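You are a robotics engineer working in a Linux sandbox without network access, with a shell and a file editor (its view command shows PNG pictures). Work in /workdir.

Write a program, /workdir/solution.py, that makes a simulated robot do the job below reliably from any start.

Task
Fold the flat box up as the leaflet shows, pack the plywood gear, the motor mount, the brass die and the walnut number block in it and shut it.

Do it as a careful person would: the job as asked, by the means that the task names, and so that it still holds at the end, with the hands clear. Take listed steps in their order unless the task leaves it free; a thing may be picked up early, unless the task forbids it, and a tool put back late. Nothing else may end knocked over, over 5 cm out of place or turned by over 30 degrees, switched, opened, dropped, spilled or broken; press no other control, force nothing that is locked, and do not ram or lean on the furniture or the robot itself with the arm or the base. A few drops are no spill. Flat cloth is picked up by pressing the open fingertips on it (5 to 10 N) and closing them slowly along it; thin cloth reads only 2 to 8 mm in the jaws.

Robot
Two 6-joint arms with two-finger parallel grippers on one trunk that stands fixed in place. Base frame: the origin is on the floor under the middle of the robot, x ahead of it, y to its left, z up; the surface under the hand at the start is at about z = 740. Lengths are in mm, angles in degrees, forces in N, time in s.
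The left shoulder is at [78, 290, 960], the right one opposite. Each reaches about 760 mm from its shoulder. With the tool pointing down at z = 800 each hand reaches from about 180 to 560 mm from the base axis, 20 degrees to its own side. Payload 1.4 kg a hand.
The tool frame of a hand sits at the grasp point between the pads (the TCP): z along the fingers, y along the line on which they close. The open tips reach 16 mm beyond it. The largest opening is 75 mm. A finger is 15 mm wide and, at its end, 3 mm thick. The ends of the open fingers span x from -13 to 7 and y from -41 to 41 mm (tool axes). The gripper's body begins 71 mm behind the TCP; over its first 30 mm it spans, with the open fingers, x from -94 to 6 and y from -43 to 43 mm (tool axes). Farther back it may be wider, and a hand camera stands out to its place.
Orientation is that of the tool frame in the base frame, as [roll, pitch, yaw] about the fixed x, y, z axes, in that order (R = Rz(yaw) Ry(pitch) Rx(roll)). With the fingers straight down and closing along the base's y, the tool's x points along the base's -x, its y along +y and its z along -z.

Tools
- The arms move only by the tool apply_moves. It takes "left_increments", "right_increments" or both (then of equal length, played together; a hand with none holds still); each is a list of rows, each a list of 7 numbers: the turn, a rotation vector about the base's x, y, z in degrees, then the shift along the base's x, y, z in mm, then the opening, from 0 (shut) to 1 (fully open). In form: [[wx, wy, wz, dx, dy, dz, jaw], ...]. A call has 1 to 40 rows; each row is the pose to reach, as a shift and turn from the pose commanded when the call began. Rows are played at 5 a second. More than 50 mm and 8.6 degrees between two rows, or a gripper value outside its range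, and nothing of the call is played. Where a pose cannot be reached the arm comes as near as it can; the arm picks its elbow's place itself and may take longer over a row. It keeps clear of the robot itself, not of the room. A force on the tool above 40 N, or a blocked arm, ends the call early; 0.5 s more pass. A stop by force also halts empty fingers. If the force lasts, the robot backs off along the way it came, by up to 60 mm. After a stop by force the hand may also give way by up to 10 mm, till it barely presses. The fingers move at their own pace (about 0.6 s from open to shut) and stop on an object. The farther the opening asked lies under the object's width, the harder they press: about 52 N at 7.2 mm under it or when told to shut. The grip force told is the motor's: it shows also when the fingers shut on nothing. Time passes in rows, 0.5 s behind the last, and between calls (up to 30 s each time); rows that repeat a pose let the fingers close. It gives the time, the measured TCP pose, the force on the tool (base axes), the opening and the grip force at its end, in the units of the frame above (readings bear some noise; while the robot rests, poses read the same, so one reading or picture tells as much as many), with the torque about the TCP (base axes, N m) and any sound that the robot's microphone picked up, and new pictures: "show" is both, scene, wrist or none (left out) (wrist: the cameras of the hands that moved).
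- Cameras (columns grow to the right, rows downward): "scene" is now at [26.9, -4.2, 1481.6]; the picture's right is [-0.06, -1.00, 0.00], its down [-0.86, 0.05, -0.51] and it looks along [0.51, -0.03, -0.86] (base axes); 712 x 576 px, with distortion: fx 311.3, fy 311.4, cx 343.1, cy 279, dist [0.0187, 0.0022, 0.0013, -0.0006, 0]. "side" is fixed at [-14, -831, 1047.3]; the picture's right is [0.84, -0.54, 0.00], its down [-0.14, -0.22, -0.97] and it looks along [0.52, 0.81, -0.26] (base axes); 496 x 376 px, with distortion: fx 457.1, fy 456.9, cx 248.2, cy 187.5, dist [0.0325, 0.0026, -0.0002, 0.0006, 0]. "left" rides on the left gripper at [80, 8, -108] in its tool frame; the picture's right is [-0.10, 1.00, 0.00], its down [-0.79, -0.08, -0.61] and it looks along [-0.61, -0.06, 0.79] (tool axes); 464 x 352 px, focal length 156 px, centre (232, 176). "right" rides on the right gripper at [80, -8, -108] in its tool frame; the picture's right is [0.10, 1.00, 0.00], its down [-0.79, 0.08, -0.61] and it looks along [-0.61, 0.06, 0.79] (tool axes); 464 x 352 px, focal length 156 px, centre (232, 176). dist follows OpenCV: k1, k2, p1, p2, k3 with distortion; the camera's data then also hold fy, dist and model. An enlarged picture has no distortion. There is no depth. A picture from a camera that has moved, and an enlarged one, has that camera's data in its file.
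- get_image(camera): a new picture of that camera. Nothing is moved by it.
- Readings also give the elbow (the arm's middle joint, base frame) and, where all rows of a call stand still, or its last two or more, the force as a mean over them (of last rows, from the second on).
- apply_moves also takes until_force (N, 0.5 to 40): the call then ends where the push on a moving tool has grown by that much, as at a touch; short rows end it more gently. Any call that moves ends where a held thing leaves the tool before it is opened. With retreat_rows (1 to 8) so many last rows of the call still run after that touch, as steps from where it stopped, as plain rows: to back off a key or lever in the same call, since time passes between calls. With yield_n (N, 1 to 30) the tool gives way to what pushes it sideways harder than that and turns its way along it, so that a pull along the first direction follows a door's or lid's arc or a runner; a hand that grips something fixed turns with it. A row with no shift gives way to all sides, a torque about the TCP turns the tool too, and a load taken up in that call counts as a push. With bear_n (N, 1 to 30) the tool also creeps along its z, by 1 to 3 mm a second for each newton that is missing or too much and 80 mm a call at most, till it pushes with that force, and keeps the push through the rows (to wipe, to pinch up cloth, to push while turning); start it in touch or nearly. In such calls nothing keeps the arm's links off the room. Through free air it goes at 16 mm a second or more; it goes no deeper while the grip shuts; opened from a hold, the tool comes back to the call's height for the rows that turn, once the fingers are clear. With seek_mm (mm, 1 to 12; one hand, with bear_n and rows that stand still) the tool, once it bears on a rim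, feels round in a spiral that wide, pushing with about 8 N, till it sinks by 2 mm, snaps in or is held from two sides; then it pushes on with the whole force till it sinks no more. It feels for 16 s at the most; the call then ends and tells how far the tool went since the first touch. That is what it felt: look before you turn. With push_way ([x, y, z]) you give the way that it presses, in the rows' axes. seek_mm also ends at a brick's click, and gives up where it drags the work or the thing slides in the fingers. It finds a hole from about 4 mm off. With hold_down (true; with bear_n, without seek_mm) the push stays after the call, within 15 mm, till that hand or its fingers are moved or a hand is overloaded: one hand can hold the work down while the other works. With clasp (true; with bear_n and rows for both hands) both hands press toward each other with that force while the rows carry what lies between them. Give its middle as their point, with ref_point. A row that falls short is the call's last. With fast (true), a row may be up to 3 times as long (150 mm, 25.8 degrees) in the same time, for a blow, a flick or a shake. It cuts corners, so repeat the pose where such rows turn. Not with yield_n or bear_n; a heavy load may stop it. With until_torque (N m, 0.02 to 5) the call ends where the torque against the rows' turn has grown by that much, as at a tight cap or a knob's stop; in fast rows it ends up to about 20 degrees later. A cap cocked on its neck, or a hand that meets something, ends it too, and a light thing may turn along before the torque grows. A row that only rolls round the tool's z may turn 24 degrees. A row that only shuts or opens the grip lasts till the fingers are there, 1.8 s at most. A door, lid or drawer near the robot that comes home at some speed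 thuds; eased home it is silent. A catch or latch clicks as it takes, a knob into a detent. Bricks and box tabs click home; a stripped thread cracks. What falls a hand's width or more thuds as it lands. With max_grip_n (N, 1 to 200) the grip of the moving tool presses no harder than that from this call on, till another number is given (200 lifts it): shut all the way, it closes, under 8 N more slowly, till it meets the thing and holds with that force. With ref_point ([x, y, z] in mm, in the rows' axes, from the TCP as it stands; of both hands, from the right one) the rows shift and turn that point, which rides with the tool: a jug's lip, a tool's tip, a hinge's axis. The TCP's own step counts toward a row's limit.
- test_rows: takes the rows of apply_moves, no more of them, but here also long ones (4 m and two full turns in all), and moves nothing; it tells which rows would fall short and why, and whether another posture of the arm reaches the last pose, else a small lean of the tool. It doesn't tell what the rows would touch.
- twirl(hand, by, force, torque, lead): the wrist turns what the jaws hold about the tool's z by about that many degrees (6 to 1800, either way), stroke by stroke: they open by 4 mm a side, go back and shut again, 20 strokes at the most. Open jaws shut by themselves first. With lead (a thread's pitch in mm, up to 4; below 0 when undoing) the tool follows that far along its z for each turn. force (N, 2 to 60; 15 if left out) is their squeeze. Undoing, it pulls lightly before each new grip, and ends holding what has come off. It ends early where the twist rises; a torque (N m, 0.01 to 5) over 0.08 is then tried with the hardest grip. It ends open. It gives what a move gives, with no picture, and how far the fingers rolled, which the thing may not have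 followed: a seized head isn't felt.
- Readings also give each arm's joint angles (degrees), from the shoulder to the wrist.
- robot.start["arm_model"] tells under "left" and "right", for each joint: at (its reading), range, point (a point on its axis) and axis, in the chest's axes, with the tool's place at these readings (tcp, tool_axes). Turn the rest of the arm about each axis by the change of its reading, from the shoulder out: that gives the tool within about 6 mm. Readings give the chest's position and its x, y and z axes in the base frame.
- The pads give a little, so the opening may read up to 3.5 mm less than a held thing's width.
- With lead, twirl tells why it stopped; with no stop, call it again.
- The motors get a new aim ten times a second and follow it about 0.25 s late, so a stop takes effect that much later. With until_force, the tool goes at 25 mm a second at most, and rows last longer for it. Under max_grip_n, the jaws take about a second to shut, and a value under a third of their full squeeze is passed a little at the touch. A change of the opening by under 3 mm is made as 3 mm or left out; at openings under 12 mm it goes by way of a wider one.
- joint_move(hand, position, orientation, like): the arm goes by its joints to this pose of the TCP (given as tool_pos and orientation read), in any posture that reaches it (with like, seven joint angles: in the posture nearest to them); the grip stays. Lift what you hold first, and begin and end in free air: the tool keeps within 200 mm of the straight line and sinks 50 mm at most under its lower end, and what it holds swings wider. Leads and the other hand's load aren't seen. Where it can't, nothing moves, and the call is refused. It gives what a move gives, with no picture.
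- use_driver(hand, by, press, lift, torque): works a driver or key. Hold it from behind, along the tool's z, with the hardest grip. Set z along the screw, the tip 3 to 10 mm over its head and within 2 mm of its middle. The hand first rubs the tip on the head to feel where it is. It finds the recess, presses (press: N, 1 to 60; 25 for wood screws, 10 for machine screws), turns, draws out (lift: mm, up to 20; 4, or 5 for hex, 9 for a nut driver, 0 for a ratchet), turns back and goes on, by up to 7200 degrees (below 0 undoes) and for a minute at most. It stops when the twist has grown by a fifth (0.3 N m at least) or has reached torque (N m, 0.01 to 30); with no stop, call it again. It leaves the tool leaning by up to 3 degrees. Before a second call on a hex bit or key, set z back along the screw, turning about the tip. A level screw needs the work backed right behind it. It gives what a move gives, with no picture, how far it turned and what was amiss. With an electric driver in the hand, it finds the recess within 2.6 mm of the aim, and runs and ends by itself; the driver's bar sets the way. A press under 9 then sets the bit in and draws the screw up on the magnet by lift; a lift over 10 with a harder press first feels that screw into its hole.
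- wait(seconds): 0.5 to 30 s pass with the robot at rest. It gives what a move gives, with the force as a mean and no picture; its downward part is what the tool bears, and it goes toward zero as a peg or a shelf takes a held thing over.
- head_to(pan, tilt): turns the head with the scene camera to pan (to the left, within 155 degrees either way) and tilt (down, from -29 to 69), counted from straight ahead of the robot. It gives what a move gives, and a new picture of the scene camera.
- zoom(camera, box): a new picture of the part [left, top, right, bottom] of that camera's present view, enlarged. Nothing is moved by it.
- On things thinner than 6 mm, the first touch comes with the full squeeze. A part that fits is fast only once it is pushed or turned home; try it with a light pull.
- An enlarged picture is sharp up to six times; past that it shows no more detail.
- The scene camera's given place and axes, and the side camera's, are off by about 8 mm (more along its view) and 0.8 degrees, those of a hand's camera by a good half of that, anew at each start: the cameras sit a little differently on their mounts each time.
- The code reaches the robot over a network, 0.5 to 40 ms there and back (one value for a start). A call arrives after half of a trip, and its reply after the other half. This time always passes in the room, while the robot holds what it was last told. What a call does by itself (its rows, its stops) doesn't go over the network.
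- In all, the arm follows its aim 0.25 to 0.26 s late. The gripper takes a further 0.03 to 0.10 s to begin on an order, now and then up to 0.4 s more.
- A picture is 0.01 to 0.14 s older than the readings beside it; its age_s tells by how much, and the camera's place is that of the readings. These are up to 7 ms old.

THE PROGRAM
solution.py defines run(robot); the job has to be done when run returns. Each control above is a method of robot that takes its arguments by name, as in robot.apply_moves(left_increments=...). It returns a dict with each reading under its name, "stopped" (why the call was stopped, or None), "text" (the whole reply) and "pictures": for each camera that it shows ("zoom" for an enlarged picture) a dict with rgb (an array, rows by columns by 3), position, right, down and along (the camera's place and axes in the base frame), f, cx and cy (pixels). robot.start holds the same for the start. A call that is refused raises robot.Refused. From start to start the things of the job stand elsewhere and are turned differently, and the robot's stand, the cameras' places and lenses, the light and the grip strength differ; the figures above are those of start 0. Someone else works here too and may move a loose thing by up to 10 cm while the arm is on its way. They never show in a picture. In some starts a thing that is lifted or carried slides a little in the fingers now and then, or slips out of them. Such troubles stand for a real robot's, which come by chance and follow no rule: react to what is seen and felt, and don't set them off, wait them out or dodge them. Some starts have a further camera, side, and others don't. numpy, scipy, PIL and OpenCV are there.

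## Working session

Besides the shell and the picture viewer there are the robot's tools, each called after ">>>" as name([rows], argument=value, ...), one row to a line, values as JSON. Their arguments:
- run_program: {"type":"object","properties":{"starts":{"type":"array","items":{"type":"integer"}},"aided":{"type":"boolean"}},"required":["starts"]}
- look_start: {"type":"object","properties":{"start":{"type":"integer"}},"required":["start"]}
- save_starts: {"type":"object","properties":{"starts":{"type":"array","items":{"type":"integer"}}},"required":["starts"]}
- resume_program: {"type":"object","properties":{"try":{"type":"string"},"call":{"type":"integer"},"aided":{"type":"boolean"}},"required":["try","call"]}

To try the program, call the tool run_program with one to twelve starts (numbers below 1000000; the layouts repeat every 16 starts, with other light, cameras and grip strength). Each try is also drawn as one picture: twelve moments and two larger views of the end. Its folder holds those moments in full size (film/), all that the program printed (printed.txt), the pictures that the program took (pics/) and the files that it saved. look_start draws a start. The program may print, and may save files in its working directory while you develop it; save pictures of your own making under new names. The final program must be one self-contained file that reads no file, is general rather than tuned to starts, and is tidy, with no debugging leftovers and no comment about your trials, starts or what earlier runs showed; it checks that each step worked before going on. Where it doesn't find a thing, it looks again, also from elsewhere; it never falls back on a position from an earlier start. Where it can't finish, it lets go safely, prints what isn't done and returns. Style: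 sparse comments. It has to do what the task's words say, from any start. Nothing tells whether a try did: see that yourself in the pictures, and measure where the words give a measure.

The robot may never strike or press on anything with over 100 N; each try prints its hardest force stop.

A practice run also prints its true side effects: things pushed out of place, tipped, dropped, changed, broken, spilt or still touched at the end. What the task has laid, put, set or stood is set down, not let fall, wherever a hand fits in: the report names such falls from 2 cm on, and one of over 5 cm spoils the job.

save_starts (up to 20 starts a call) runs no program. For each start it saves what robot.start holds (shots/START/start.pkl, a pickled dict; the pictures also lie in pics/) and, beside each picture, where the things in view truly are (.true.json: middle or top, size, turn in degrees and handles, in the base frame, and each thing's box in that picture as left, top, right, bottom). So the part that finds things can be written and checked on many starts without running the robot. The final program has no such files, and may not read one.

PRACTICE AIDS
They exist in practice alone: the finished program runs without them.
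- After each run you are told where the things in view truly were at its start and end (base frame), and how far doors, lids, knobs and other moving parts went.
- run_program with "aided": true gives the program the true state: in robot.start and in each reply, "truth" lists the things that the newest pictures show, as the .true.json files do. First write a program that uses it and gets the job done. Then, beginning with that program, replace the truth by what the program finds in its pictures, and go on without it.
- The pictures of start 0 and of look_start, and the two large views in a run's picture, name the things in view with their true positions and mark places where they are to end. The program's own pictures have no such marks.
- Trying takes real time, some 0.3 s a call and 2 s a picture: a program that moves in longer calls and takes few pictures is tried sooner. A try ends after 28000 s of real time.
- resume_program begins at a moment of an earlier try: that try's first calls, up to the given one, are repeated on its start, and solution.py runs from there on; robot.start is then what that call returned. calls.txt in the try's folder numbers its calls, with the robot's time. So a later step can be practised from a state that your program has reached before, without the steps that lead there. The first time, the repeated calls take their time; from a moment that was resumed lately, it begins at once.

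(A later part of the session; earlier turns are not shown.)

```bash
cd /workdir/dev; cat belief.py motion.py
```

```text
OTHER = {'left': 'right', 'right': 'left'}
CAMERA_IN_TOOL = {'left': pose(rz(95.6) @ rx(-37.8), (80, 8, -108)),
                  'right': pose(rz(84.4) @ rx(-37.8), (80, -8, -108))}
# Joint zeros, camera mount, sag per N m, arm mount, play in the gears.
ARM_SPREAD = np.r_[[2.0] * 6, [3.0] * 3, [0.4] * 3, 0.1, 0.15, 0.6, 1.0, [3.0] * 3, [0.5] * 3, [0.12] * 6]
ARM_MEAN = np.r_[np.zeros(12), 0.08, 0.08, 0.7, 1.0, np.zeros(6), [0.08] * 6]


def joint_loads(side, q):
    """Gravity's torque on each joint, roughly, less that of an ordinary posture."""
    shoulder, elbow, pitch, wrist, T = chain(side, q)
    Z = rz(SIGN[side] * q[0])
    across, bend = Z[:, 1], SIGN[side] * (Z @ ry(q[1] + q[2] + q[3]))[:, 0]
    masses = vec(1.2, 1.0, 0.45, 0.4, 0.65) * 0.00981
    centres = np.array([(shoulder + elbow) / 2, (elbow + pitch) / 2, (pitch + wrist) / 2, wrist,
                        wrist + 56 * T[:3, 2]])

    def torque(point, axis, first):
        arm = masses[first:] @ (centres[first:] - point)
        return arm[0] * axis[1] - arm[1] * axis[0]

    return vec(0, torque(shoulder, across, 0) - 8, torque(elbow, across, 1) - 5, torque(pitch, across, 2),
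               torque(wrist, bend, 4), 0)


def true_tool(side, errors, q, lag=np.zeros(6)):
    sag = np.r_[0, errors[12:16], 0] * joint_loads(side, q)
    q = q + errors[:6] + sag + errors[22:28] * np.tanh(3 * lag)
    root = pose(p=arm_root(side))
    return root @ nudge(errors[16:22]) @ inv(root) @ fk(side, q)


class Belief:
    """One Gaussian over the errors of arms and cameras, the box's place and its creases."""
    parts = {'left': slice(0, 28), 'right': slice(28, 56), 'scene': slice(56, 62), 'box': slice(62, 65),
             'creases': slice(65, 65 + len(CREASES))}

    def __init__(self):
        self.guess = {}
        self.x = np.r_[ARM_MEAN, ARM_MEAN, np.zeros(9 + len(CREASES))]
        self.P = np.diag(np.r_[ARM_SPREAD, ARM_SPREAD, 5, 5, 9, 0.7, 0.7, 0.7, 30, 30, 5,
                               np.full(len(CREASES), 0.02)] ** 2)

    def __getitem__(self, name):
        if name in CREASES:
            return self.x[65 + CREASES.index(name)]
        return self.x[self.parts[name]]

    def box(self):
        return box_pose(*self['box'])

    def angles(self):
        least = [-40 if 'ear' in name else -self['back'] if name == 'lid' else 0 for name in CREASES]
        return dict(zip(CREASES, np.maximum(self['creases'], least)))

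    def panels(self):
        return panel_poses(self.box(), self.angles())

    def spread(self, name):
        i = 65 + CREASES.index(name)
        return np.sqrt(self.P[i, i])

    def expect(self, name, angle, spread):
        i = 65 + CREASES.index(name)
        self.x[i] = self.guess[name] = angle
        self.P[i, :] = self.P[:, i] = 0
        self.P[i, i] = spread ** 2

    def vague(self):
        return [name for name in CREASES if self.spread(name) > 4]

    def sure(self):
        """The panels whose place is known."""
        return [name for name in PANELS if not hangs_from(name, self.vague())]

    def put_box(self, place, shift, turn):
        self.x[62:65] = place
        self.P[62:65, :] = self.P[:, 62:65] = 0
        self.loosen(shift, turn)

    def loosen(self, shift, turn):
        self.P[62:65, 62:65] += np.diag(vec(shift, shift, turn) ** 2)

    def camera(self, view, errors):
        if view.name == 'scene':
            return view.told @ nudge(errors)
        return true_tool(view.name, errors, view.q, view.lag) @ CAMERA_IN_TOOL[view.name] @ nudge(errors[6:12])

    def observe(self, view, names, reaches=(10, 6, 4, 3)):
        """Updates the belief with the box's outline in a picture. Gives the count of points that fit."""
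        own = np.arange(len(self.x))[self.parts[view.name]]
        loose = [i for i in range(62, len(self.x)) if self.P[i, i] > 0.05 ** 2]
        n = len(self.x)
        jitter = vec(0.5, 0.5, 0.4, 0.1, 0.1, 0.1) * (0.3 if view.name == 'scene' else 1)
        prior = np.zeros((n + 6, n + 6))
        prior[:n, :n], prior[n:, n:] = np.linalg.inv(self.P), np.diag(jitter ** -2)
        x0 = np.r_[self.x, np.zeros(6)]
        x = x0.copy()
        poses_at = lambda x: panel_poses(box_pose(*x[62:65]), dict(zip(CREASES, x[65:n])))
        for reach in reaches:
            mount = self.camera(view, x[own])
            view.T, poses = mount @ nudge(x[n:]), poses_at(x)
            found = match_rims(view, poses, reach, names)
            e = rim_errors(view, view.T, poses, found)
            J = np.zeros((len(e), n + 6))
            for k, d in enumerate(np.eye(6) * 0.01):
                J[:, n + k] = (rim_errors(view, view.T @ nudge(d), poses, found) - e) / 0.01
            for i, d in zip(own, np.eye(len(own)) * 0.01):
                D = inv(mount) @ self.camera(view, x[own] + d)
                J[:, i] = J[:, n:] @ np.r_[D[:3, 3], np.degrees([D[2, 1], D[0, 2], D[1, 0]])] / 0.01
            for i in loose:
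                J[:, i] = (rim_errors(view, view.T, poses_at(x + np.eye(n + 6)[i] * 0.01), found) - e) / 0.01
            step = np.zeros(n + 6)
            for scale in np.geomspace(reach, max(reach / 3.5, 0.8), 6):
                w = 0.4 / max(reach / 3.5, 0.8) ** 2 / (1 + ((e + J @ step) / scale) ** 2) ** 2
                H = J.T @ (J * w[:, None]) + prior
                step = -np.linalg.solve(H, J.T @ (w * e) + prior @ (x - x0))
            x += step
        view.T, view.found = self.camera(view, x[own]) @ nudge(x[n:]), found
        view.surprise = (x - x0) @ prior @ (x - x0)
        self.x, self.P = x[:n], np.linalg.inv(H)[:n, :n]
        return int((np.abs(e + J @ step) < 1).sum())


class Trouble(Exception):
    pass


class Mishap(Trouble):
    """A step went wrong, but can be tried again."""


def blend(A, B, t):
    return pose(rot(rotvec(B[:3, :3] @ A[:3, :3].T) * t) @ A[:3, :3], A[:3, 3] * (1 - t) + B[:3, 3] * t)


def strides(A, B, mm, degrees):
    return max(np.linalg.norm(B[:3, 3] - A[:3, 3]) / mm, np.linalg.norm(rotvec(B[:3, :3] @ A[:3, :3].T)) / degrees)


def line(A, B, mm, degrees, least=1):
    n = int(np.ceil(max(strides(A, B, mm, degrees), least, 1)))
    return [blend(A, B, (i + 1) / n) for i in range(n)]


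def measured_pose(reading, side):
    return pose(Rotation.from_euler('xyz', reading[side + '_orientation'], degrees=True).as_matrix(), reading[side + '_tool_pos'])


class Arm:
    """Keeps the commanded pose and learns how far each joint trails it through friction."""
    most_lean, in_step = 7.5, True

    def __init__(self, side, belief, reading):
        self.side, self.belief = side, belief
        self.read(reading)
        self.restart()
        self.command = measured_pose(reading, side)
        self.weights = np.array([np.diag([2.0, 60.0, 4.0])] * 6)
        self.sums = np.array([W @ (band, slope, 0) for W, band, slope in
                              zip(self.weights, (0.3, 1.3, 1.1, 1.1, 0.8, 0.7), (0, 0.12, 0.2, 0, 0, 0))])

    def read(self, reading):
        self.q = np.delete(np.array(reading[self.side + '_joint angles'], float), 2)
        self.width = reading[self.side + '_gripper_width']

    def restart(self):
        self.aim, self.way, self.jaw = self.q.copy(), np.zeros(6), min(self.width / 75, 1)
        self.push, self.load = np.zeros(3), np.zeros(6)

    def lag(self):
        return self.q - ik(self.side, self.command)[0]

    def features(self, q, way):
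        return np.c_[-way, -way * joint_loads(self.side, q), np.ones(6)]

    def expected_lag(self, q, way):
        return (self.features(q, way) * np.linalg.solve(self.weights, self.sums[..., None])[..., 0]).sum(1)

    def learn(self, moved):
        self.in_step &= np.abs((self.lag() - self.expected_lag(self.q, self.way)) * moved).max() < 2.5
        for j, (f, lag) in enumerate(zip(self.features(self.q, self.way), self.lag())):
            if moved[j] and self.in_step:
                self.weights[j] += 4 * np.outer(f, f)
                self.sums[j] += 4 * f * lag

    def tool(self):
        return true_tool(self.side, self.belief[self.side], self.q, self.lag())

    def aimed(self):
        return true_tool(self.side, self.belief[self.side], self.aim, -self.way)

    def joints(self, T, way=np.zeros(6)):
        q = ik(self.side, T)[0]
        for _ in range(3):
            q = ik(self.side, T @ inv(true_tool(self.side, self.belief[self.side], q, -way)) @ fk(self.side, q))[0]
        return q

    def insist(self, goal, limit, upward=True):
        """Leans harder toward a pose, up to this force. Gives how far the fingertips are from it."""
        give = compliance(self.side, self.aim)[:, :3]
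        error = apply(goal, TIP) - apply(self.tool(), TIP)
        if error[2] > 0 and not upward:
            self.load[2] = error[2] = 0
        distance = np.linalg.norm(error) + 1e-6
        softness = 1000 * (give.T * STIFFNESS) @ np.radians(give) + 0.7 * np.eye(3)
        self.load[:3] += np.linalg.solve(softness, error) * max(1 - 1.5 / distance, 0)
        self.load /= max(1, np.linalg.norm(self.load) / limit, np.abs(give @ self.load[:3]).max() / self.most_lean)
        return distance

    def commands(self, path, pushes):
        """For each true pose, what to command so that the tips get there despite friction, and push as asked."""
        commands, self.run = [], np.zeros(6)
        for T, push in zip(path, pushes):
            change = self.joints(T, self.way) - self.aim
            way = np.where(np.abs(change) > 0.08, np.sign(change), self.way)
            self.run = np.where(way == self.way, self.run, 0) + np.abs(change)
            self.way, self.aim, self.push = way, self.joints(T, way), push
            lean = compliance(self.side, self.aim) @ (self.load + np.r_[push, 0, 0, 0])
            q = self.aim - self.expected_lag(self.aim, way) + lean / max(1, np.abs(lean).max() / self.most_lean)
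            q = np.clip(q, Q_LOW + 1.5, Q_HIGH - 1.5)
            q[2] = max(q[2], FORE_BEND + 3)
            commands.append(fk(self.side, q))
        return commands


class Rig:
    """The robot, with poses given and told as they truly are."""
    carried, clicks = None, 0

    def __init__(self, robot):
        self.robot = robot
        self.gains = {name: colour_gains(name, robot.start['pictures'][name]) for name in ('scene', 'left', 'right')}
        self.belief = Belief()
        self.arms = {side: Arm(side, self.belief, robot.start) for side in SIGN}
        self.reply = robot.start

    def view(self, name, picture):
        view = View(picture, self.gains[name])
        view.name = name
        if name in SIGN:
            view.q, view.lag = self.arms[name].q, self.arms[name].lag()
        view.T = self.belief.camera(view, self.belief[name])
        return view

    def picture(self, name):
        return self.view(name, self.robot.get_image(camera=name)['pictures'][name])

    def zoomed(self, name, box):
        return self.view(name, self.robot.zoom(camera=name, box=[int(b) for b in box])['pictures']['zoom'])

    def play(self, paths, jaws=None, pushes=None, free=False, **options):
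        """Runs true tool poses, five a second. A jaw is one opening or one for each pose."""
        count = max(len(path) for path in paths.values())
        padded = lambda items: list(items) + [items[-1]] * (count - len(items))
        steps = {}
        for side, path in paths.items():
            arm = self.arms[side]
            openings = padded(np.atleast_1d((jaws or {}).get(side, arm.jaw)))
            forces = padded(np.atleast_2d((pushes or {}).get(side, np.zeros(3))))
            steps[side] = list(zip(arm.commands(padded(path), forces), openings))
        for _ in range(12):
            steps = self.send(self.short_rows(steps), options)
            if not steps:
                break
        if free:
            for side in paths:
                self.arms[side].learn(self.arms[side].run > 2.5)

    def settle(self, side):
        """Makes the pose that a hand has got to its commanded one."""
        arm = self.arms[side]
        arm.command = measured_pose(self.reply, side)
        with suppress(self.robot.Refused):
            self.reply = self.robot.joint_move(hand=side, position=self.reply[side + '_tool_pos'], orientation=self.reply[side + '_orientation'])
            arm.in_step = True
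        arm.read(self.reply)
        arm.restart()

    def short_rows(self, steps):
        rows = {side: [(self.arms[side].command, None)] for side in steps}
        for step in zip(*steps.values()):
            last = [items[-1][0] for items in rows.values()]
            n = max(1, int(np.ceil(max(strides(A, B, 48, 8.3) for A, (B, _) in zip(last, step)))))
            for items, A, (B, jaw) in zip(rows.values(), last, step):
                items += [(blend(A, B, (k + 1) / n), jaw) for k in range(n)]
        return {side: items[1:] for side, items in rows.items()}

    def send(self, rows, options):
        """Plays as many rows as fit in a call and gives those that are left. Card that yields between the jaws
        is reported as lost; that only interrupts a move, unless a part is being carried."""
        arguments, done = {}, 40
        for side, items in rows.items():
            arm = self.arms[side]
            R, p = arm.command[:3, :3], arm.command[:3, 3]
            arguments[side + '_increments'] = [np.r_[rotvec(T[:3, :3] @ R.T), T[:3, 3] - p, np.clip(jaw, 0, 1)].tolist() for T, jaw in items[:done]]
            arm.command, arm.jaw = items[:done][-1]
        self.reply = self.robot.apply_moves(**arguments, **options)
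        for arm in self.arms.values():
            arm.read(self.reply)
        stop = self.reply['stopped']
        self.clicks += len(re.findall('click', self.reply['text']))
        if not stop and 'out of reach' in self.reply['text']:
            for side in rows:
                self.settle(side)
            raise Mishap('a pose is out of reach')
        if not stop:
            return {side: items[done:] for side, items in rows.items() if items[done:]}
        wanted = {side: rows.get(side) or [(arm.command, arm.jaw)] for side, arm in self.arms.items()}
        for side, arm in self.arms.items():
            arm.command, arm.in_step = measured_pose(self.reply, side), False
        if self.carried or 'left the tool' not in stop:
            for arm in self.arms.values():
                arm.restart()
            raise Mishap(stop)
        done, count = int(re.search(r'\d+', stop + '1').group()) - 1, max(map(len, wanted.values()))
        return {side: (items + items[-1:] * count)[min(done, count - 1):count] for side, items in wanted.items()}
```

```bash
cd /workdir/dev; cat plan.py
```

```text
PANEL_BOUNDS = {name: (outline(name, -CARD / 2).min(0), outline(name, CARD / 2).max(0)) for name in PANELS}
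PARKS = [vec(a, b, c, d, 90, 0) for a in (-5, -25, -45, -70) for b, c, d in ((5, 95, 65), (-20, 90, 70))]


def table_slack(balls, part=np.s_[:]):
    """Clearance beyond what is needed, in mm, as in the two below."""
    height = balls[..., 2] - RADII[part] - TABLE_Z
    return np.where(IS_TIP[part], 8 * (height + 2.5), np.where(IS_FINGER[part], 4 * height, height - 10)).min(-1)


def box_slack(balls, panels, touched=(), part=np.s_[:], keen=4):
    slack = 99
    for name, T in panels.items():
        gap = block_gap(seen_from(T, balls), *PANEL_BOUNDS[name]) - RADII[part]
        near = 99 if name in touched else keen * (gap - 0.5)
        slack = np.minimum(slack, np.where(IS_FINGER[part], near, gap - 5).min(-1))
    return slack


def card_gap(points, panels):
    return np.min([block_gap(apply(inv(T), points), *PANEL_BOUNDS[name]) for name, T in panels.items()], 0)


def shapes_of(angles, changes):
    """Each panel's poses in the box's frame, for a list of changes to the angles."""
    series = {name: np.array([change.get(name, angles.get(name, 0)) for change in changes]) for name in CREASES}
    return panel_poses(np.tile(np.eye(4), (len(changes), 1, 1)), series)


class Stroke:
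    """Ways of doing one thing with one hand, in the box's frame: tool poses [way, step], and for
    each step the opening, the downward push and the box's shape. Ways that foul the box are dropped."""

    def __init__(self, T, opening, shapes, press=0.0, touched=(), cost=0.0):
        self.opening, self.press = (np.broadcast_to(a, T.shape[1]).astype(float) for a in (opening, press))
        self.shapes = shapes
        balls = hand_balls(T, self.opening)
        slack = np.minimum(table_slack(balls + FLOOR_Z * UP, HAND), box_slack(balls, shapes, touched, HAND)).min(1)
        keep = slack > 0
        self.T, self.slack, self.cost = T[keep], slack[keep], np.broadcast_to(cost, len(T))[keep]


class Way:
    """One of a stroke's ways, by one hand."""

    def __init__(self, stroke, side, index, score, q, balls):
        self.side, self.score, self.q, self.balls = side, score, q, balls
        self.T, self.opening, self.pushes = stroke.T[index], stroke.opening, -np.outer(stroke.press, UP)


class Room:
    """What stands round the box, as blocks (pose, low corner, high corner)."""

    def __init__(self):
        self.blocks, self.table = {}, None
        self.doubt, self.chance = 0, np.random.default_rng(5)

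    @contextmanager
    def without(self, names):
        blocks = {name: self.blocks.pop(name) for name in names if name in self.blocks}
        yield
        self.blocks.update(blocks)

    def inset(self, points):
        """How far inside the table's edge these points lie."""
        return -block_gap(apply(inv(self.table[0]), points), *self.table[1:])

    def slack(self, balls, touched=()):
        slack = np.minimum(body_gap(balls) - 14, table_slack(balls))
        for name, (T, low, high) in self.blocks.items():
            gap = block_gap(seen_from(T, balls), low, high) - RADII
            near = 99 if name in touched else 2 * (gap - 3)
            slack = np.minimum(slack, np.where(IS_FINGER, near, gap - 10).min(-1))
        return slack

    def gap(self, points, but=()):
        """How far these points are from the trunk and from what stands round the box."""
        gaps = [block_gap(apply(inv(T), points), low, high) for name, (T, low, high) in self.blocks.items() if name not in but]
        return np.min(gaps + [block_gap(points, *TRUNK)], 0)

    def ways(self, stroke, box, sides=tuple(SIGN), tried=30, touched=()):
        """A stroke's possible ways with the box at this pose, the best first; with doubt, less surely so."""
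        found = []
        for side in sides:
            q = many_ik(side, box @ stroke.T)
            room = 2 * (joint_room(q).min(1) - 5)
            room[np.abs(np.diff(q, axis=1)).max((1, 2), initial=0) > 100] = -1
            slack = np.minimum(room, stroke.slack)
            bonus = 0.1 * np.minimum(room, 40) - stroke.cost - np.maximum(80 - q[..., 2].min(1), 0) / 8
            bonus += self.chance.uniform(-1.5, 1.5, len(q)) * self.doubt
            order = np.argsort(-np.minimum(slack, 12) - bonus)
            order = order[slack[order] > 0]
            if len(order) > tried:
                order = order[np.r_[np.arange(tried // 3), np.linspace(tried // 3, len(order) - 1, tried - tried // 3).astype(int)]]
            balls = arm_balls(side, q[order], stroke.opening)
            slack = np.minimum(slack[order], self.slack(balls, touched).min(1))
            order, balls, slack = order[slack > 0], balls[slack > 0], slack[slack > 0]
            slack = np.minimum(slack, box_slack(seen_from(box, balls[..., ~HAND, :]), stroke.shapes, (), ~HAND).min(1))
            if stroke.press.any():
                driven = q[order] + deflection(side, q[order], -np.outer(stroke.press, UP))
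                slack = np.minimum(slack, body_gap(arm_balls(side, driven, stroke.opening)).min(1) - 12)
                slack = np.minimum(slack, 2 * (joint_room(driven).min(1) - 3))
                slack = np.minimum(slack, self.inset(balls[:, stroke.press > 0][:, :, IS_TIP]).max(2).min(1) - 4)
            found += [Way(stroke, side, i, min(s, 12) + bonus[i], q[i], b) for i, s, b in zip(order, slack, balls) if s > 0]
        return sorted(found, key=lambda way: -way.score)

    def pair(self, ways, hold, box):
        """The best of these ways together with a way of holding by the other hand, and their score."""
        holds, best = self.ways(hold, box, sorted({OTHER[way.side] for way in ways}), 60), None
        for way in ways:
            others = [h for h in holds if h.side != way.side]
            if not others or best and way.score + others[0].score < best[0]:
                continue
            pressed = np.array([h.balls[-1] for h in others])
            gaps = arms_gap(pressed[:, None], way.balls[None, ::2]).min(1) - 24
            for other, gap in zip(others, gaps):
                score = way.score + other.score + min(gap - 25, 0) / 2
                if gap > 0 and (not best or score > best[0]):
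                    best = score, way, other
        return best

    def route(self, side, start, goal, opening, other, boxes, loaded):
        """Joint angles to pass through on a free way from start to goal, or None."""
        def slack(q):
            balls = arm_balls(side, q, opening)
            spare = np.minimum(np.minimum(self.slack(balls), box_slack(balls, boxes, keen=0.7)) - 9, arms_gap(balls, other) - 16)
            spare = np.minimum(spare, 2 * (balls[..., IS_TIP, 2].min(-1) - TABLE_Z - 25))
            if loaded:
                load = balls[..., IS_TIP, :].mean(-2) + 10 * UP
                spare = np.minimum(spare, np.minimum(self.gap(load), card_gap(load, boxes)) - 42)
            return np.minimum(spare, 4 * (joint_room(q) - 3))

        ends = np.minimum(slack(np.array([start, goal])) - 3, 0)

        def free(a, b):
            q = np.linspace(a, b, int(np.abs(b - a).max() / 2) + 2)
            floors = [least + 2 * np.maximum(np.abs(q - end).max(1) - 9, 0) for end, least in zip((start, goal), ends)]
            return (slack(q) >= np.minimum(np.minimum(*floors), 0)).all()

        if free(start, goal):
            return [goal]
        rng = np.random.default_rng(0)
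        raised = [many_ik(side, lifted(fk(side, q), (0, 0, z))) for q in (start, goal) for z in (40, 90)]
        around = [end + rng.normal(0, 1, (25, 6)) * (12, 12, 15, 20, 15, 20) for end in (start, goal, (start + goal) / 2)]
        stops = np.concatenate([raised, PARKS, *around])
        stops = stops[slack(stops) > 4]
        length = lambda a, b: np.abs((a - b) * (1.3, 1.3, 1, 0.7, 0.6, 0.4)).max()
        stops = sorted(stops, key=lambda q: length(start, q) + length(q, goal))[:40]
        firsts, lasts = [], []
        for q in stops:
            first, last = free(start, q), free(q, goal)
            if first and last:
                return [q, goal]
            firsts += [q] * int(first)
            lasts += [q] * int(last)
        for a, b in sorted(((a, b) for a in firsts for b in lasts), key=lambda ab: length(start, ab[0]) + length(*ab) + length(ab[1], goal))[:80]:
            if free(a, b):
                return [a, b, goal]


def leanings(most, count, seed=0):
    """Orientations with the fingers within so many degrees of straight down, and their tilts."""
    rng = np.random.default_rng(seed)
    tilt, toward, yaw = most * rng.random(count) ** 0.7, rng.uniform(0, 360, count), rng.uniform(0, 360, count)
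    return turns(2, toward) @ turns(1, tilt) @ turns(2, yaw - toward) @ DOWN, tilt


def hover(T, height=78):
    return lifted(T, np.maximum(height - T[..., 2, 3] - 16 * T[..., 2, 2], 30)[..., None] * UP)


class Mover(Rig):
    """Brings the hands to where they work, round whatever is in the way."""

    def __init__(self, robot):
        super().__init__(robot)
        self.room = Room()

    def balls(self, side):
        arm = self.arms[side]
        return arm_balls(side, many_ik(side, arm.aimed()), 75 * arm.jaw)

    def try_go(self, side, goal, opening):
        arm = self.arms[side]
        if not arm.in_step and not self.carried:
            self.settle(side)
        start = many_ik(side, arm.aimed())
        widest = max(opening, 75 * arm.jaw, arm.width)
        stops = self.room.route(side, start, goal, widest, self.balls(OTHER[side]), self.belief.panels(), self.carried)
        if stops is None:
            return False
        path = []
        for a, b in zip([start] + stops, stops):
            n = int(np.abs((b - a) * (1.2, 1.2, 1, 0.8, 0.8, 0.7)).max() / 5.5) + 1
            path += [fk(side, q) for q in np.linspace(a, b, n + 1)[1:]]
        self.play({side: path + path[-1:]}, {side: opening / 75}, free=True)
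        return True

    def park(self, side, clear_of=None, parks=PARKS):
        for q in parks:
            balls = arm_balls(side, q, 75)
            spare = min(self.room.slack(balls), box_slack(balls, self.belief.panels()))
            if spare > 15 and (clear_of is None or arms_gap(balls, clear_of).min() > 35):
                if self.try_go(side, q, 75 * self.arms[side].jaw):
                    return True
        return False

    def make_room(self, way):
        if arms_gap(self.balls(OTHER[way.side]), way.balls).min() < 30:
            if not self.park(OTHER[way.side], way.balls) and not (self.park(way.side) and self.park(OTHER[way.side], way.balls)):
                raise Mishap('the arms are in each other\'s way')

    def go(self, way, step=0, opening=None, alone=True):
        """Brings a hand to a pose of its way; if it works alone, the other arm may have to give way."""
        move = lambda: self.try_go(way.side, way.q[step], way.opening[step] if opening is None else opening)
        if not (move() or alone and self.park(OTHER[way.side], way.balls) and move() or self.park(way.side) and move()):
            raise Mishap('there is no free way for the %s hand' % way.side)

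    def follow(self, side, T, opening=None, pushes=None, mm=14.0, **options):
        """Passes through these poses from where the hand is, in short rows."""
        arm = self.arms[side]
        T = np.reshape(T, (-1, 4, 4))
        opening = np.broadcast_to(75 * arm.jaw if opening is None else opening, len(T))
        pushes = np.broadcast_to(np.zeros(3) if pushes is None else pushes, (len(T), 3))
        path, jaws, forces, last = [], [], [], (arm.aimed(), 75 * arm.jaw, arm.push)
        for step in zip(T, opening, pushes):
            part = line(last[0], step[0], mm, 7, (step[1] - last[1]) / 9 * last[2].any())
            path += part
            jaws += list(np.linspace(last[1], step[1], len(part) + 1)[1:] / 75)
            forces += list(np.linspace(last[2], step[2], len(part) + 1)[1:])
            last = step
        self.play({side: path}, {side: jaws}, {side: forces}, **options)

    def force(self, side, goal, opening, limit, lag, tries=4, upward=True):
        """Goes to a pose against a load, leaning harder while the hand falls behind. Gives by how much it still does."""
        for _ in range(tries):
            self.follow(side, goal, opening, mm=10)
            behind = self.arms[side].insist(goal, limit, upward)
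            if behind < lag:
                break
        return behind

    def withdraw(self):
        """Lets go and lifts whichever hand is down at the work. A part that is still held is set down first."""
        for side, arm in self.arms.items():
            arm.load, arm.most_lean = np.zeros(6), Arm.most_lean
            for _ in range(3):
                try:
                    self.let_go(side)
                    break
                except Mishap:
                    continue
        self.carried = None

    def let_go(self, side):
        arm = self.arms[side]
        if self.carried and self.carried[0] == side and arm.width > 20:
            back, self.carried = self.carried[1], None
            high = max(arm.tool()[2, 3], back[2, 3] + 75 * (strides(arm.tool(), back, 15, 30) > 1))
            self.follow(side, [lifted(T, (high - T[2, 3]) * UP) for T in (arm.tool(), back)] + [back], 0)
        T = arm.tool()
        if apply(T, TIP)[2] < TABLE_Z + 75:
            self.play({side: [T] * 3}, {side: min(arm.width + 14, 75) / 75 * (arm.width > 1)}, max_grip_n=200)
            self.follow(side, [lifted(T, -12 * T[:3, 2]), hover(lifted(T, -16 * T[:3, 2]), FLOOR_Z + 95)])

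    def leave(self):
        self.withdraw()
        for side in SIGN:
            try:
                self.park(side)
            except Mishap:
                self.withdraw()
```

```bash
cd /workdir/dev; cat watch.py
```

```text
SIDES, WINGS = ('side+', 'side-'), ('wing+', 'wing-')
FRONT_EARS, BACK_EARS = ('front_ear+', 'front_ear-'), ('back_ear+', 'back_ear-')
ROLL = 'front', 'top', 'inner'
GROUPS = [(name,) for name in SIDES] + [('back', 'lid'), ROLL] + [(name,) for name in FRONT_EARS + BACK_EARS + WINGS + ('flap',)]


def rolled(front, fold):
    return {'front': front, 'top': 0.42 * fold, 'inner': 0.58 * fold}


def trial_angles(belief, group):
    """Angles to try for creases that are found together, and what speaks against each beforehand."""
    def round_about(names, least, step, most):
        middle, spread = sum(belief[name] for name in names), max(np.hypot(belief.spread(names[0]), belief.spread(names[-1])) / 1.4, 2)
        reach = max(3.5 * spread, least)
        values = middle + step * np.arange(-(reach // step), reach // step + 1)
        values = values[(values > min(middle, 0) - 7) & (values < max(most, middle + 1))]
        return values, np.minimum(((values - middle) / spread) ** 2 / 2, 4 if spread > 4 else 7)

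    if len(group) == 1:
        values, against = round_about(group, 130, 1.5, 125)
        return {group[0]: values}, against
    first, against_first = round_about(group[:1], 12, 2.5 if group == ROLL else 1.5, 97)
    second, against_second = round_about(group[1:], 12, 4 if group == ROLL else 2, 186 if group == ROLL else 97)
    first, second = (a.ravel() for a in np.meshgrid(first, second, indexing='ij'))
    return rolled(first, second) if group == ROLL else dict(zip(group, (first, second))), np.add.outer(against_first, against_second).ravel()


def view_stroke(angles, targets, seed, crease=None):
    """Poses from which a hand's camera sees points of the box's frame, and if asked, how a crease stands."""
    R, rng = leanings(55, 700, seed)[0], np.random.default_rng(seed)
    distance = rng.uniform(190, 430, (len(R), 1))
    eyes = targets[rng.integers(len(targets), size=len(R))] - R @ ry(-14)[:, 2] * distance
    T = poses_of(R, eyes - R @ CAMERA_IN_TOOL['left'][:3, 3])
    cost = (distance[:, 0] - 190) / 50
    if crease:
        poses, names = panel_poses(np.eye(4), angles), [crease, 'inner'] if crease in ROLL else [crease]
        points, along = rim_points(poses, names)
        moved = rim_points(panel_poses(np.eye(4), {**angles, crease: angles[crease] + 1}), names)[0] - points
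        rays = points - eyes[:, None]
        shown = nearest_card(poses, eyes, points + 0 * rays) > 0.97
        gain = (shown * np.abs((np.cross(rays, along) * moved).sum(-1)) / (rays * rays).sum(-1)).sum(1)
        cost = 16 * (1 - gain / (gain.max() + 1e-9))
    stroke = Stroke(T[:, None], 0, shapes_of(angles, [{}]), cost=cost)
    keep = (card_gap(stroke.T[:, 0, :3, 3], panel_poses(np.eye(4), angles)) > 50) & (stroke.T[:, 0, 2, 3] > 90)
    stroke.T, stroke.slack, stroke.cost = stroke.T[keep], stroke.slack[keep], stroke.cost[keep]
    return stroke


class Watcher(Mover):
    """Keeps track of the box, the parts and the room."""

    def __init__(self, robot):
        super().__init__(robot)
        self.views, self.glances, self.wanted, self.last_seen = [], 0, tuple(PARTS), {}
        self.wide = self.view('scene', robot.start['pictures']['scene'])

    def part_pose(self, name):
        return self.room.blocks[name][0]

    def set_part(self, name, T):
        T = pose(self.belief.box()[:3, :3], T[:3, 3]) if name in ROUND else T
        self.room.blocks[name] = T, PARTS[name] * (-0.5, -0.5, 0), PARTS[name] * (0.5, 0.5, 1)
        self.last_seen[name] = T[:3, 3]

    def close_up(self, points):
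        """The scene camera's picture, enlarged round these points."""
        px = self.wide.project(points)
        middle = np.clip((px.min(0) + px.max(0)) / 2, 0, self.wide.size)
        half = np.array(self.wide.size) * np.clip((np.ptp(px, axis=0) / self.wide.size).max() * 0.58, 1 / 12, 0.5)
        middle = np.clip(middle, half, self.wide.size - half)
        return self.zoomed('scene', np.r_[middle - half, middle + half])

    def fit(self, view, reaches=(10, 6, 4, 3)):
        """Updates the belief with a picture, unless the two can't be brought to agree."""
        belief = self.belief
        before = belief.x.copy(), belief.P.copy()
        belief.observe(view, belief.sure(), reaches)
        said = rim_evidence(view, belief.panels(), belief.sure())
        if (said == -1).sum() < 12 + 0.45 * (said > 0.3).sum():
            return True
        belief.x, belief.P = before
        view.T = belief.camera(view, belief[view.name])
        return False

    def locate(self):
        """Finds the box anywhere on the table."""
        belief = self.belief
        before = belief.x.copy(), belief.P.copy()
        self.wide.T = belief.camera(self.wide, belief['scene'])
        place, match = find_box(self.wide, belief.angles(), belief['box'][:2])
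        belief.put_box(place, 15, 4)
        if match > 0.4 and self.fit(self.wide):
            self.views = []
            return True
        belief.x, belief.P = before
        return False

    def look(self, *cameras):
        for name in cameras:
            view = self.close_up(rim_points(self.belief.panels(), PANELS)[0][0]) if name == 'scene' else self.picture(name)
            self.belief.loosen(0.5, 0.1)
            if not self.fit(view, (14, 8, 4, 3)):
                self.wide = self.picture('scene')
                self.locate()
                view.T = self.belief.camera(view, self.belief[name])
                self.fit(view)
            self.views = self.views[-4:] + [view]
        for group in GROUPS:
            self.gauge(group)

    def gauge(self, group):
        """Tries angles for these creases on the pictures taken since the box was last touched."""
        belief = self.belief
        vague = [name for name in belief.vague() if name not in group]
        if hangs_from(group[0], vague):
            return
        names = [name for name in PANELS if hangs_from(name, group) and not hangs_from(name, vague)]
        trials, against = trial_angles(belief, group)
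        poses = panel_poses(belief.box(), {**belief.angles(), **trials})
        score = sum(rim_evidence(view, poses, names).sum(1) for view in self.views) - against
        best, points = score.argmax(), rim_points(poses, names)[0]
        others = np.linalg.norm(points - points[best], axis=-1).max(1) > 7
        clear = score[best] - score[others].max() > 5
        bar = 0.8 * score[best] if np.linalg.norm(points[best] - points[against.argmin()], axis=-1).max() < 30 else 0
        if set(group) & set(belief.vague()) or clear and others[against.argmin()] and score[against < 1.2].max() < bar:
            for name in group:
                if clear:
                    belief.expect(name, trials[name][best], 2.5)
                belief.guess[name] = trials[name][best]
            if clear:
                for view in self.views:
                    belief.observe(view, names, (3, 3))

    def disturb(self, changes={}, shift=3):
        """The box has been touched; changes gives the expected angle and spread of the creases worked on."""
        belief, self.views = self.belief, []
        belief.loosen(shift, shift / 3)
        for name in CREASES:
            if name in changes:
                belief.expect(name, *changes[name])
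            elif abs(belief[name]) > 4 or PANELS[name][0] in changes:
                belief.expect(name, belief[name], max(belief.spread(name), 2))

    def glance(self, targets, crease=None, sides=tuple(SIGN), used=()):
        """Brings a hand's camera to where it sees these points, by a short move or, to calibrate, in a posture unlike those used."""
        self.glances += 1
        ways = self.room.ways(view_stroke(self.belief.angles(), np.reshape(targets, (-1, 3)), self.glances, crease), self.belief.box(), sides, 60)

        def merit(way):
            move = np.abs((way.q[0] - self.arms[way.side].q) * (1.2, 1.2, 1, 0.8, 0.8, 0.7)).max()
            novelty = min([np.linalg.norm((way.q[0] - q) * (2, 1, 1, 1, 1.3, 0.6)) for q in used], default=0)
            return way.score - move / 14 + min(novelty, 100) / 4 - 4 * (arms_gap(self.balls(OTHER[way.side]), way.balls).min() < 30)

        for way in sorted(ways, key=merit, reverse=True)[:8]:
            if arms_gap(self.balls(OTHER[way.side]), way.balls).min() >= 30 or self.park(OTHER[way.side], way.balls):
                if self.try_go(way.side, way.q[0], 0):
                    return way.side

    def measure(self, side):
        """Looks until it is known how every crease stands, or takes the best guess."""
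        belief = self.belief
        self.look(side, 'scene')
        for turn in range(9):
            vague = [group for group in GROUPS if set(group) & set(belief.vague())]
            if not vague:
                return
            crease = 'inner' if vague[0] == ROLL else vague[0][-1]
            angles = {**belief.angles(), **{name: belief.guess.get(name, belief[name]) for name in vague[0]}}
            side = self.glance(rim_points(panel_poses(np.eye(4), angles), [crease])[0][0].mean(0), crease)
            if side:
                self.look(side)
            if turn % 3 == 2 and set(vague[0]) & set(belief.vague()):
                self.settle_for(vague[0])
        self.settle_for(belief.vague())

    def settle_for(self, names):
        for name in names:
            self.belief.expect(name, self.belief.guess.get(name, self.belief[name]), 3.9)

    def calibrate(self, side, count):
        """Pictures of the box from many postures tell how the arm and its camera truly stand."""
        spots = np.array([(u, v, 0) for u in (-200, -100, 0, 80, 150) for v in (-70, 0, 70)])
        spots, used = spots[apply(self.belief.box(), spots)[:, 0] > 230], []
        for _ in range(count):
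            if self.glance(spots, sides=[side], used=used):
                used.append(self.arms[side].q)
                first = self.belief.P[self.belief.parts[side], self.belief.parts[side]].diagonal()[3] > 3
                self.fit(self.picture(side), (24, 14, 8, 4, 3) if first else (16, 8, 4, 3))

    def map_room(self, views):
        for view in views:
            view.T = self.belief.camera(view, self.belief['scene'])
        self.room.table, self.room.blocks = find_table(views)
        leaflet, shown = find_leaflet(views, self.room.table)
        if shown > 0.1:
            self.room.blocks['leaflet'] = leaflet
        for view in views[::-1]:
            self.map_things(view)

    def map_things(self, view):
        """Notes the loose things that have gone from their places and those that have come into view."""
        blocks = self.room.blocks
        for name, block in list(blocks.items()):
            if block[2][2] < 40 and name != 'leaflet' and is_gone(view, block):
                del blocks[name]
        for name in self.wanted:
            if name not in blocks:
                self.spot(name, view, (450, 0), 750, 0.75)
        known = [apply(T, outline(name)) for name, T in self.belief.panels().items()]
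        for block in find_things(view, self.room.table, known + [top_of(blocks[name]) for name in ['leaflet', *PARTS] if name in blocks]):
            near = [name for name in blocks if name.startswith('thing') and block_gap(apply(inv(blocks[name][0]), block[0][:3, 3]), *blocks[name][1:]) < 10]
            if not near or block[2][:2].prod() > blocks[near[0]][2][:2].prod():
                blocks[near[0] if near else 'thing %d' % (self.glances + len(blocks) * 1000)] = block

    def check_things(self):
        self.wide = self.picture('scene')
        self.map_things(self.wide)

    def spot(self, name, view, near, span, least=0.7):
        """Looks for a part in a picture, on the table or on the card."""
        T, match = find_part(view, name, near, span)
        if match < least or self.room.inset(T[:3, 3]) < 0:
            return False
        if card_gap(T[:3, 3], self.belief.panels()) < 3:
            T = find_part(view, name, T[:3, 3], 8, TABLE_Z + CARD)[0]
        self.set_part(name, T)
        return True

    def survey(self):
        """Finds everything and calibrates the arms, with looks past each arm in turn."""
        self.belief.put_box((350, 0, 0), 30, 5)
        if not self.locate():
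            raise Trouble('the flat box is not to be seen')
        views = [self.wide]
        self.map_room(views)
        for side in ('right', 'left'):
            self.fit(self.view(side, self.robot.start['pictures'][side]), (24, 14, 8, 4, 3))
        for side in ('left', 'right'):
            self.park(side, parks=PARKS[::-1])
        for side in (None, 'right', 'left'):
            if side:
                self.park(OTHER[side], parks=PARKS[::-1])
                self.calibrate(side, 9)
            self.wide = self.picture('scene')
            self.fit(self.wide)
            self.look('scene')
            views.append(self.wide)
            self.map_room(views)
```

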